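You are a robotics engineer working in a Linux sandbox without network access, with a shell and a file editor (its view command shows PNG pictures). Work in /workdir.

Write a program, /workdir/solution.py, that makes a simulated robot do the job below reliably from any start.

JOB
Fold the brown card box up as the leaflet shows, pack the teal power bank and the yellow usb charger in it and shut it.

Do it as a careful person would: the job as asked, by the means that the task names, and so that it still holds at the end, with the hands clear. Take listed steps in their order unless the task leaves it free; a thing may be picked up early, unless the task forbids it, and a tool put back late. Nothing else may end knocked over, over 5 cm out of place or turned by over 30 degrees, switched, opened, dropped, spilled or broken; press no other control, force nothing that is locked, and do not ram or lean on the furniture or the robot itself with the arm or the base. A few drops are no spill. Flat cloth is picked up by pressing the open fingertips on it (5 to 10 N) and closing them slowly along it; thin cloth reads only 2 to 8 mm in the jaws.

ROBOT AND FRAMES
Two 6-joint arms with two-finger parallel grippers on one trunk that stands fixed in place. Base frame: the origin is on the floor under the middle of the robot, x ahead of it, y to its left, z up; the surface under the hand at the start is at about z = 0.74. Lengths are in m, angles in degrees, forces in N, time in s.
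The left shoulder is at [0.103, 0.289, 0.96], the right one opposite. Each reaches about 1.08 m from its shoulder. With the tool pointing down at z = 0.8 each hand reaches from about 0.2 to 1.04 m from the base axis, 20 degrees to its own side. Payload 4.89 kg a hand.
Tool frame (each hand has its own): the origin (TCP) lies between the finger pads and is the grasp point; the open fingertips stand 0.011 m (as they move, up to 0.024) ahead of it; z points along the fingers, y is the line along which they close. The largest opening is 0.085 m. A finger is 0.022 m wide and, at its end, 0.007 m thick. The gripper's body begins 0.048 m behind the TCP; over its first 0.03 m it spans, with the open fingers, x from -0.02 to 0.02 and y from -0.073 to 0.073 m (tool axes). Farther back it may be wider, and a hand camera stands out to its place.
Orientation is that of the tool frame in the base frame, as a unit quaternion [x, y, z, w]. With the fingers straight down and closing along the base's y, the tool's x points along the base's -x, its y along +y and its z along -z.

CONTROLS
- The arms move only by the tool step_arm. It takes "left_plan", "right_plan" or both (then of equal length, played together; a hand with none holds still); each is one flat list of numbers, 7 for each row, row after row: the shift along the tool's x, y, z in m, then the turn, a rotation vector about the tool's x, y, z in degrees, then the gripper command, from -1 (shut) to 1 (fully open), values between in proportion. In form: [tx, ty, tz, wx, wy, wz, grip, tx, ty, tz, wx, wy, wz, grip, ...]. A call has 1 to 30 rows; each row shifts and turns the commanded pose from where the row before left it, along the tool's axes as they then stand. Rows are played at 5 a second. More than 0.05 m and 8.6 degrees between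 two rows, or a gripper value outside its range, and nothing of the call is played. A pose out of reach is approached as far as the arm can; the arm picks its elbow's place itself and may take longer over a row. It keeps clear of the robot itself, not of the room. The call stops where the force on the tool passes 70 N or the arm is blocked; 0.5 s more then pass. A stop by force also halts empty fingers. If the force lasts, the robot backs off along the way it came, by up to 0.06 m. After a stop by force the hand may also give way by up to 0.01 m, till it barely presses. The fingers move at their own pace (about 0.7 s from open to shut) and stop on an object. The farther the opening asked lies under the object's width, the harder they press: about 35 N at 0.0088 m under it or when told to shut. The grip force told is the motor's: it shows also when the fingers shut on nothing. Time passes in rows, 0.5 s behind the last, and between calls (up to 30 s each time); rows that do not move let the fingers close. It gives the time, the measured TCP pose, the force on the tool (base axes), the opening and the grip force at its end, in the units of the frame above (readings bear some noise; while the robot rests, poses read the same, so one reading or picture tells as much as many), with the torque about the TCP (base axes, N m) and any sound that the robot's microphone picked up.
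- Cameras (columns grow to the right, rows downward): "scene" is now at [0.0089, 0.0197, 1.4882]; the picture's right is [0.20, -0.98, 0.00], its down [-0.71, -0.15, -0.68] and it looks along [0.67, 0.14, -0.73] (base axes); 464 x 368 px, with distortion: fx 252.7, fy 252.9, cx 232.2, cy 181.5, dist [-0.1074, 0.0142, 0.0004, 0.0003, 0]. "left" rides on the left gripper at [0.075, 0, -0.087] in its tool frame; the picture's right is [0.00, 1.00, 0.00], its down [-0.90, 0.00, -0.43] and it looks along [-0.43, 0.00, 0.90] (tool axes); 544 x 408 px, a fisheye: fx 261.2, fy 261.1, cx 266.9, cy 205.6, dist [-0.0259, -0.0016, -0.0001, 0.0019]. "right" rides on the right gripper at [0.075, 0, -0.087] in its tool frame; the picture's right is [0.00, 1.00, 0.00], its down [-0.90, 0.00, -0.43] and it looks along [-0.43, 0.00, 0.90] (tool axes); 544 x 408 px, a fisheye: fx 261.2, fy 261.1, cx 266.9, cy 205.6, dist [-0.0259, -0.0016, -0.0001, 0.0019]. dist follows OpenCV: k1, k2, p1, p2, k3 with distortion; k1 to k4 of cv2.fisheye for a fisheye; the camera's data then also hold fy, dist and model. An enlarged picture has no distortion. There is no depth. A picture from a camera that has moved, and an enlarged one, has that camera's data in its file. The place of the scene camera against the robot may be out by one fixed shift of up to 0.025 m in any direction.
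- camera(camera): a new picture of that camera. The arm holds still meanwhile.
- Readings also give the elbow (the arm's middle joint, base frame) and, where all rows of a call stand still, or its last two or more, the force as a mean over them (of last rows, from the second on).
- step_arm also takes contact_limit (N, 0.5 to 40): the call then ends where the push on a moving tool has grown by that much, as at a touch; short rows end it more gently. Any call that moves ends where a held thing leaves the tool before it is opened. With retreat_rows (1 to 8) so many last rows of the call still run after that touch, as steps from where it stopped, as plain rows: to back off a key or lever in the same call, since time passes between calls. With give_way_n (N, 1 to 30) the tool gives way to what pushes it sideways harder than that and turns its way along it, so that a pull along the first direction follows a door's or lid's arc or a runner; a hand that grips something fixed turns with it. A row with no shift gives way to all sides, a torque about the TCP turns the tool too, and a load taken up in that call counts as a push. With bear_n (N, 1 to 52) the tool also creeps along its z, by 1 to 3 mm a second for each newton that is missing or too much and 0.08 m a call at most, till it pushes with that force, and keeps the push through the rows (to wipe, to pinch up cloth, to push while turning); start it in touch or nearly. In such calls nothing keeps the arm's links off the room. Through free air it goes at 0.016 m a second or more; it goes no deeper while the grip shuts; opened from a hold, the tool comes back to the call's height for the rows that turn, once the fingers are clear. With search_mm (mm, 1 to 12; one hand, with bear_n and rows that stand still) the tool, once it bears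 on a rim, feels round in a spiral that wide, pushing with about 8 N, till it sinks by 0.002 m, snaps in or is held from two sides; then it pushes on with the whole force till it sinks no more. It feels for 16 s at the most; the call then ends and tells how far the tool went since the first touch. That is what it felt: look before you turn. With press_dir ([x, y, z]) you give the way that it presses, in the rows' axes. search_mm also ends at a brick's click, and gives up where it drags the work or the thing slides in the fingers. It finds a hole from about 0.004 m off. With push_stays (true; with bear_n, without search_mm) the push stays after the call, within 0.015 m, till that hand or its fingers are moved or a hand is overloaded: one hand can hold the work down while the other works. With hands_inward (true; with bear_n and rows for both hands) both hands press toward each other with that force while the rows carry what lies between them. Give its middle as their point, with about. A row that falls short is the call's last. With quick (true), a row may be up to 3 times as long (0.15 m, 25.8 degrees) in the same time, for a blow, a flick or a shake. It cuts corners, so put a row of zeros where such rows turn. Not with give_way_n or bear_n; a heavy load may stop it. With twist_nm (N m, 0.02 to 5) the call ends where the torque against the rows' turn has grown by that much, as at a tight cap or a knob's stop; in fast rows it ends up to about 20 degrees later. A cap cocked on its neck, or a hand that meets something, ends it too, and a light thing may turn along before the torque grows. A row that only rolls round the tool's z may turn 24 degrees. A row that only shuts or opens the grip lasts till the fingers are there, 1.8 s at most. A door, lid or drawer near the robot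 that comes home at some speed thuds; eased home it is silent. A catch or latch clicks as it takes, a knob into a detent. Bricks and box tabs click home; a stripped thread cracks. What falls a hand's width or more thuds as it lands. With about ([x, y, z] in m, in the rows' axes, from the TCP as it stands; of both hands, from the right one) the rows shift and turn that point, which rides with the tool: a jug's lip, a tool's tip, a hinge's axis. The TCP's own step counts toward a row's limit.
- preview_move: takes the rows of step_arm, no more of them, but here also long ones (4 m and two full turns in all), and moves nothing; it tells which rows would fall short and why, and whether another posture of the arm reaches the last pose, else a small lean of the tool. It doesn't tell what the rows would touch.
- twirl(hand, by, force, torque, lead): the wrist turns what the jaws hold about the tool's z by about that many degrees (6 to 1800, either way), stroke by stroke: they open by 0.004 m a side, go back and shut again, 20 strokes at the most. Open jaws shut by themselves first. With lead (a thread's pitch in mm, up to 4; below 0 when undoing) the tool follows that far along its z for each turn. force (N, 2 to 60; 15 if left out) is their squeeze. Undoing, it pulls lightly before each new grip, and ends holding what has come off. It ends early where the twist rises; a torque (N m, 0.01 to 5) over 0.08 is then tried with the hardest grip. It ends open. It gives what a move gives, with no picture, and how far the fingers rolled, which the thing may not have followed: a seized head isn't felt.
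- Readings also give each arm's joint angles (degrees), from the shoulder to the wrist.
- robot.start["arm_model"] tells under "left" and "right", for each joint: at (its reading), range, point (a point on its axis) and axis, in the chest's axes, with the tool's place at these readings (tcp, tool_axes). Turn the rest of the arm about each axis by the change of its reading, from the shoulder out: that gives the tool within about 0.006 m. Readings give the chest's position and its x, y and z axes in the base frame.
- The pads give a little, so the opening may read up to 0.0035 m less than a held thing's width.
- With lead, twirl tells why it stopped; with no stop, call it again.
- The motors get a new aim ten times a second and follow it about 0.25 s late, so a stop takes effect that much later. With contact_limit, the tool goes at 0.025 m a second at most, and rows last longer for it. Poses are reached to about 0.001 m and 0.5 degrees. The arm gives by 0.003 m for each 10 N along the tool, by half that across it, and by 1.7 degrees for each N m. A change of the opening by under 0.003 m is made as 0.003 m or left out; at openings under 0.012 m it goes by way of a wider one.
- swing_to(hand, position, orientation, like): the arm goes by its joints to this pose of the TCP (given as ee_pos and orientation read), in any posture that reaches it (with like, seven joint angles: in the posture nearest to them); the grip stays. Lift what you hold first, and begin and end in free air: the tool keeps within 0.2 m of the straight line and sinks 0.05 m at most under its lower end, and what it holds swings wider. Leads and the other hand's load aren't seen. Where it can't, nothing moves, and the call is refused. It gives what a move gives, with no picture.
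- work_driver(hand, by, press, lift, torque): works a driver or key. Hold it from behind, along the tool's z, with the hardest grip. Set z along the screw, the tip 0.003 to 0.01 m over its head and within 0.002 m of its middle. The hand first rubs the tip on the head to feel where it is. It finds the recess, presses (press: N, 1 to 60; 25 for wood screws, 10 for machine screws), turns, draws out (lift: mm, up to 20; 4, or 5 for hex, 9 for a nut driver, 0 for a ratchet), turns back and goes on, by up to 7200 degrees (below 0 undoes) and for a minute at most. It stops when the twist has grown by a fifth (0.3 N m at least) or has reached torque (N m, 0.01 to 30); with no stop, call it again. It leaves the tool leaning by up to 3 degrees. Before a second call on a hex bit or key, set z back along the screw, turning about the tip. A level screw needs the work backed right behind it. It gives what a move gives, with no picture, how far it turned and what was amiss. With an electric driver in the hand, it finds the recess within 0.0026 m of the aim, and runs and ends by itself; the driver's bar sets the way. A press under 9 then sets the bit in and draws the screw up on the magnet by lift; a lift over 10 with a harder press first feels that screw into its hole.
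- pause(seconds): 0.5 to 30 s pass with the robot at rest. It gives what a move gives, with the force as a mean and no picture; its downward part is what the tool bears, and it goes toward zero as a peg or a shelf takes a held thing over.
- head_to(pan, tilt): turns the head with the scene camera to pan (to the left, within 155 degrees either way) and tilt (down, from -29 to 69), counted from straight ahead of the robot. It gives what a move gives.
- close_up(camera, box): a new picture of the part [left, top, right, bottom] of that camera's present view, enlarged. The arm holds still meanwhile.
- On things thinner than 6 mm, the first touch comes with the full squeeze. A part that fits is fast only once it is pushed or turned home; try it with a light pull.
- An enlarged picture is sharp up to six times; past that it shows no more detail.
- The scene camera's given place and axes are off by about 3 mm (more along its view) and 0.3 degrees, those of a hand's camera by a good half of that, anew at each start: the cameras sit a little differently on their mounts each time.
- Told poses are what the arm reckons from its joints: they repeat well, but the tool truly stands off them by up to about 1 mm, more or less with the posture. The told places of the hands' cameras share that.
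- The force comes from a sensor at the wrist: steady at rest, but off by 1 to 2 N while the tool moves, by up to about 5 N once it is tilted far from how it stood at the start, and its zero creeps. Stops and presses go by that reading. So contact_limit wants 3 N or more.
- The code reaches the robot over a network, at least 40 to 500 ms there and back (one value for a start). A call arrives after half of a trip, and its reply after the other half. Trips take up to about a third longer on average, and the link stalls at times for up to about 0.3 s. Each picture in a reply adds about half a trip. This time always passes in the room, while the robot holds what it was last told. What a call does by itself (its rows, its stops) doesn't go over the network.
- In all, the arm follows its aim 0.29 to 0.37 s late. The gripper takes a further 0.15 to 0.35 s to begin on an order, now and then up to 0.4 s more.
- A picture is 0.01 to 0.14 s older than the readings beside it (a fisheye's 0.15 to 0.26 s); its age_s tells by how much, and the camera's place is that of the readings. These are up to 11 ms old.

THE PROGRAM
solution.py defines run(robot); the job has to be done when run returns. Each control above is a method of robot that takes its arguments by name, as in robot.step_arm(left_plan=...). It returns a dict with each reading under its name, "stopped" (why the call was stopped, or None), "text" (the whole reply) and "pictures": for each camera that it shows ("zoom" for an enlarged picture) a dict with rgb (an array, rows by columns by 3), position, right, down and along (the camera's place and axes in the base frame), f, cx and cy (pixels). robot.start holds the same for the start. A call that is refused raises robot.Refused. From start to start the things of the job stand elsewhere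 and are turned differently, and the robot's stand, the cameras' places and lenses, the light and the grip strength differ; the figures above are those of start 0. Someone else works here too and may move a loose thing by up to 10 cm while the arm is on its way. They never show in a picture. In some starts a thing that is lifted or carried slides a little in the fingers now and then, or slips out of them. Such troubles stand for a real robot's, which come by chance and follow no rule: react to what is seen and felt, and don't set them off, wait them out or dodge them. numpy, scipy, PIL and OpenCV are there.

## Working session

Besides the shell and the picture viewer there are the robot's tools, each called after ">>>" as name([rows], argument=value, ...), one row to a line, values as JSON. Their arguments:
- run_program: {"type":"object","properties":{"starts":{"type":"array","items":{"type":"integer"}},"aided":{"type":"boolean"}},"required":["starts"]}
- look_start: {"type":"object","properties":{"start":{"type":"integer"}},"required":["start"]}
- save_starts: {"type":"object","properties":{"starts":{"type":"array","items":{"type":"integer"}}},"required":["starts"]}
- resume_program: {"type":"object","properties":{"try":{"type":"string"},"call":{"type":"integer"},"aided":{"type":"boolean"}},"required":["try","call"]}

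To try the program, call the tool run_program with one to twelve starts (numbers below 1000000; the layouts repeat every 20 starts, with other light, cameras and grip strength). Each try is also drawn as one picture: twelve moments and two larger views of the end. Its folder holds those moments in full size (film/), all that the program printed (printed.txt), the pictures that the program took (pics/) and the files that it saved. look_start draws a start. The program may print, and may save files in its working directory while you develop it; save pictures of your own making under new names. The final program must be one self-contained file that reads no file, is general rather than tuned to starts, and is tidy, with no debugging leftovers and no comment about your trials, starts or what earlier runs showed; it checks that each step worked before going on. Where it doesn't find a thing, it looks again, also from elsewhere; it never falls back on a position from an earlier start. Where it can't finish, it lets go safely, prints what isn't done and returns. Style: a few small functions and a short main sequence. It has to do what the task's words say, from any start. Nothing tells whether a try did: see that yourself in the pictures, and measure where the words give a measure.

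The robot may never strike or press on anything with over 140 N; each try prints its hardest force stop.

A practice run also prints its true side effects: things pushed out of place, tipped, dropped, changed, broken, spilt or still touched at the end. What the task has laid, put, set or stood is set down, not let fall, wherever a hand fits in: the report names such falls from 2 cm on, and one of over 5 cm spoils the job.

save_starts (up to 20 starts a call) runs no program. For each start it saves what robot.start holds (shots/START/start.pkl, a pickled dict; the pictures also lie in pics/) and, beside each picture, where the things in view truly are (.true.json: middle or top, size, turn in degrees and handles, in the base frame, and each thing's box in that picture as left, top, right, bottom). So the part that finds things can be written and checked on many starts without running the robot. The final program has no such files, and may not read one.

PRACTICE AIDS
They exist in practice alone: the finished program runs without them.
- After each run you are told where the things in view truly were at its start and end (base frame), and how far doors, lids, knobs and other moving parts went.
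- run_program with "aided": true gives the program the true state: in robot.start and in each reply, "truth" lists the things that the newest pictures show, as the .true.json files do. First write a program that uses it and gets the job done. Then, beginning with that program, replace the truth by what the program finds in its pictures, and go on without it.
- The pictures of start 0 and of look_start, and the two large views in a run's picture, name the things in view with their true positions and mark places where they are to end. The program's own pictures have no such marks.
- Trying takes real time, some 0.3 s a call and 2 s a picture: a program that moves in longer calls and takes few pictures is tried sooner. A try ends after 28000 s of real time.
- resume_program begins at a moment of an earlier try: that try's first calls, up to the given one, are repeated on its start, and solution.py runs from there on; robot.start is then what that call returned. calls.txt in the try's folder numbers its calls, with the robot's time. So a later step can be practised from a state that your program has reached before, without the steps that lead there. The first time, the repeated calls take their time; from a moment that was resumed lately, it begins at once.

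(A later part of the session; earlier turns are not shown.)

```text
truly, parts that move: brown card box left lid wing turns from 90 (shut) to 0 (open) degrees: 0 at the start, 0 to 155.5 on the way, 92.5 at the end; brown card box left back ear turns from 90 (shut) to 0 (open) degrees: 0 at the start, 0 to 161.1 on the way, 89.4 at the end; brown card box lid turns from 90 (shut) to 0 (open) degrees: -0 at the start, -0 to 92.2 on the way, 92.2 at the end; brown card box left side turns from 90 (shut) to 0 (open) degrees: 0 at the start, 0 to 132.5 on the way, 90.2 at the end; brown card box back wall turns from 90 (shut) to 0 (open) degrees: -0 at the start, -0.2 to 90.8 on the way, 87.1 at the end; brown card box lid flap turns from 90 (shut) to 0 (open) degrees: 0 at the start, 0 to 118.5 on the way, 87.2 at the end; brown card box inner wall turns from 90 (shut) to 0 (open) degrees: 0 at the start, 0 to 109.9 on the way, 92.9 at the end; brown card box left front ear turns from 90 (shut) to 0 (open) degrees: -0 at the start, -0 to 140.4 on the way, 89.6 at the end
The box is folded, packed and shut.

start 2004: the program ran to its end; ended at 974 s after 429 calls; force stops 0; side effects: none; picture: runs/050_start2004/film.png
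truly, at the start (base frame, m): brown card box middle [0.525, 0.151, 0.741], turned -164.0 degrees; teal power bank middle [0.541, 0.381, 0.751], turned -98.0 degrees; brown card box inside top [0.525, 0.149, 0.743], turned -164.0 degrees; yellow usb charger middle [0.677, -0.184, 0.751], turned 34.0 degrees; brown card box inner wall middle [0.488, 0.284, 0.741], turned to 0.0 degrees (shut 90.0, open 0.0); brown card box left front ear middle [0.615, 0.269, 0.741], turned to -0.0 degrees (shut 90.0, open 0.0); brown card box wall top middle [0.494, 0.26, 0.741], turned to -0.0 degrees (shut 90.0, open 0.0); brown card box front wall middle [0.501, 0.235, 0.741], turned to -0.0 degrees (shut 90.0, open 0.0); brown card box lid flap middle [0.59, -0.085, 0.741], turned to 0.0 degrees (shut 90.0, open 0.0); brown card box right lid wing middle [0.466, -0.043, 0.741], turned to 0.0 degrees (shut 90.0, open 0.0); brown card box lid middle [0.57, -0.011, 0.741], turned to -0.0 degrees (shut 90.0, open 0.0); brown card box left side middle [0.639, 0.183, 0.741], turned to 0.0 degrees (shut 90.0, open 0.0); brown card box right front ear middle [0.386, 0.205, 0.741], turned to -0.0 degrees (shut 90.0, open 0.0); brown card box left lid wing middle [0.675, 0.015, 0.741], turned to 0.0 degrees (shut 90.0, open 0.0); brown card box right back ear middle [0.433, 0.036, 0.741], turned to 0.0 degrees (shut 90.0, open 0.0); brown card box back wall middle [0.548, 0.067, 0.741], turned to -0.0 degrees (shut 90.0, open 0.0)
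truly, at the end (base frame, m): brown card box middle [0.44, 0.055, 0.741], turned 179.0 degrees; teal power bank middle [0.465, 0.051, 0.754], turned -2.0 degrees; brown card box inside top [0.44, 0.053, 0.743], turned 179.0 degrees; yellow usb charger middle [0.388, 0.044, 0.754], turned 88.0 degrees; brown card box wall top middle [0.441, 0.116, 0.787], turned to 83.7 degrees (shut 90.0, open 0.0); brown card box front wall middle [0.441, 0.119, 0.764], turned to 89.4 degrees (shut 90.0, open 0.0); brown card box inner wall middle [0.441, 0.112, 0.765], turned to 95.3 degrees (shut 90.0, open 0.0); brown card box lid flap middle [0.441, 0.108, 0.769], turned to 87.2 degrees (shut 90.0, open 0.0); brown card box lid middle [0.439, 0.048, 0.787], turned to 92.3 degrees (shut 90.0, open 0.0); brown card box left lid wing middle [0.531, 0.049, 0.77], turned to 92.3 degrees (shut 90.0, open 0.0); brown card box left side middle [0.536, 0.053, 0.764], turned to 89.1 degrees (shut 90.0, open 0.0); brown card box right lid wing middle [0.348, 0.053, 0.77], turned to 91.9 degrees (shut 90.0, open 0.0); brown card box right side middle [0.343, 0.057, 0.764], turned to 90.0 degrees (shut 90.0, open 0.0); brown card box back wall middle [0.438, -0.01, 0.764], turned to 87.1 degrees (shut 90.0, open 0.0); brown card box left back ear middle [0.51, -0.008, 0.764], turned to 89.4 degrees (shut 90.0, open 0.0)
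truly, parts that move: brown card box inner wall turns from 90 (shut) to 0 (open) degrees: 0 at the start, 0 to 112.3 on the way, 95.3 at the end; brown card box left front ear turns from 90 (shut) to 0 (open) degrees: -0 at the start, -0 to 143 on the way, 89.6 at the end; brown card box wall top turns from 90 (shut) to 0 (open) degrees: -0 at the start, -0 to 98 on the way, 83.7 at the end; brown card box front wall turns from 90 (shut) to 0 (open) degrees: -0 at the start, -0 to 91.2 on the way, 89.4 at the end; brown card box lid flap turns from 90 (shut) to 0 (open) degrees: 0 at the start, 0 to 117 on the way, 87.2 at the end; brown card box right lid wing turns from 90 (shut) to 0 (open) degrees: 0 at the start, 0 to 154.6 on the way, 91.9 at the end; brown card box lid turns from 90 (shut) to 0 (open) degrees: -0 at the start, -0 to 92.3 on the way, 92.3 at the end; brown card box left side turns from 90 (shut) to 0 (open) degrees: 0 at the start, 0 to 131.5 on the way, 89.1 at the end
The box is folded, packed and shut.
```

```bash
cd /workdir && md5sum solution.py old/final_v2.py runs/050_start2004/solution.py && grep -H Setback runs/050*/printed.txt; python3 - <<'P'
import glob
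from PIL import Image, ImageDraw
runs=sorted(glob.glob('runs/050_*'))
S=Image.new('RGB',(320*4,270*3))
for i,r in enumerate(runs):
    im=Image.open(sorted(glob.glob(r+'/pics/*_zoom.png'))[-1]).convert('RGB').resize((320,270))
    ImageDraw.Draw(im).text((4,4),r[-4:],fill='yellow')
    S.paste(im,(320*(i%4),270*(i//4)))
S.save('/tmp/ends050.png')
P
grep -n "#" solution.py | grep -v "# ----" | cut -c1-150
```

```text
30276de5114fc476fb552a1abc191ee6  solution.py
30276de5114fc476fb552a1abc191ee6  old/final_v2.py
30276de5114fc476fb552a1abc191ee6  runs/050_start2004/solution.py
runs/050_start2005/printed.txt:Setback in pack: it slipped out of the fingers.
runs/050_start2016/printed.txt:Setback in pack: it slipped out of the fingers.
runs/050_start2016/printed.txt:Setback in pack: it slipped out of the fingers.
132:# A hand pose is [fingertip x, y, z, lean x, lean y, camera bearing, opening]. The lean is the
133:# tilt of the wrist away from upright; bearing 0 is toward the robot, 90 to the arm's own side.
281:# A colour is (log red/green, log blue/green) relative to the table top, and a tolerance.
317:        self.axes = spin(UP * askew)[:, :2]  # keeps the box's edges off the pixel rows
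411:# Places for the box along the table's edge: how far behind the edge its middle line lies, and which
412:# point of that line faces the robot. Each keeps the working wrist clear of the shoulders.
415:CROSSING = -25  # how far from the box's middle toward the robot an item is lowered into it
416:WORK_AREA = mirrored((450, -50), (450, 185), (230, 290), (60, 405))  # y, and depth behind the edge
424:        self.fix = np.zeros(4)   # shift and turn that put the scene camera where it truly is
425:        self.edge = np.zeros(2)  # x of the table's near edge at y = 0, and its slope
625:    if arms.set_jaws(hand, width - 10) < width - 5:  # it lies on its side
```

View /tmp/ends050.png

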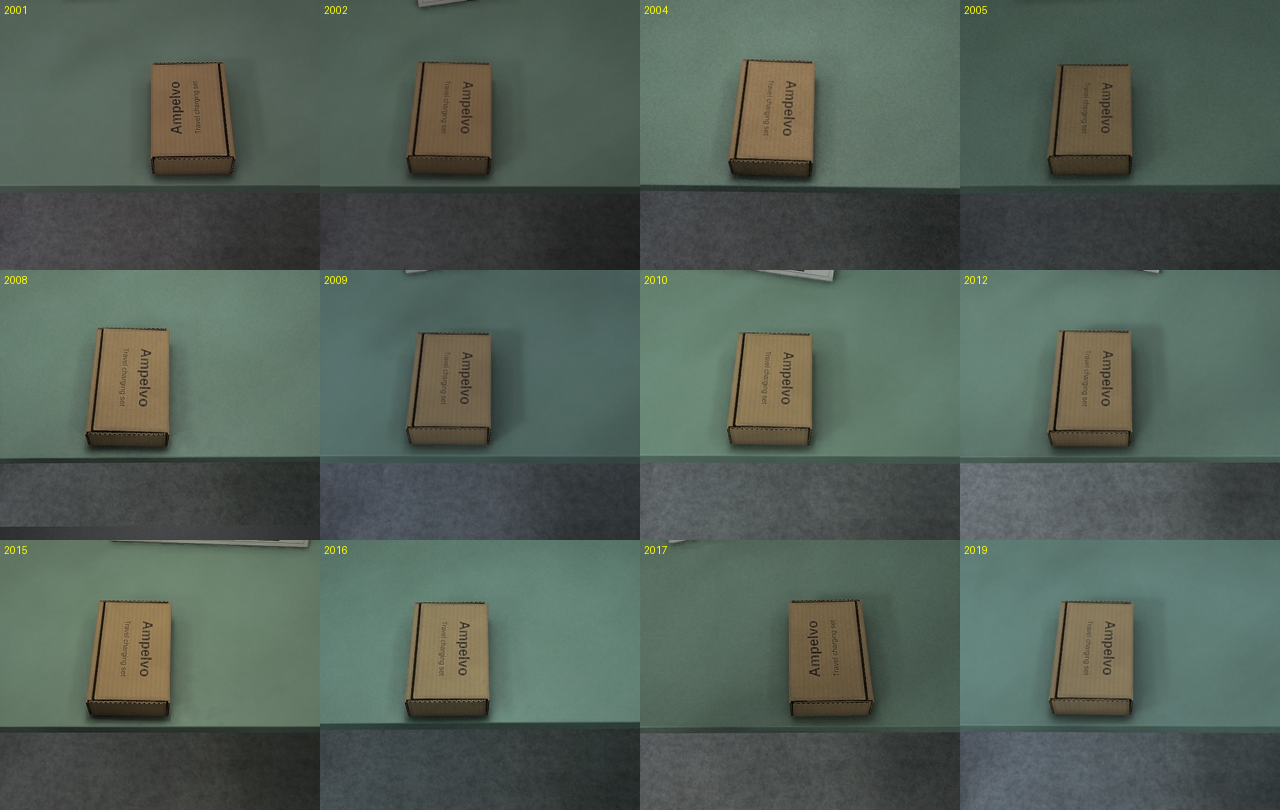

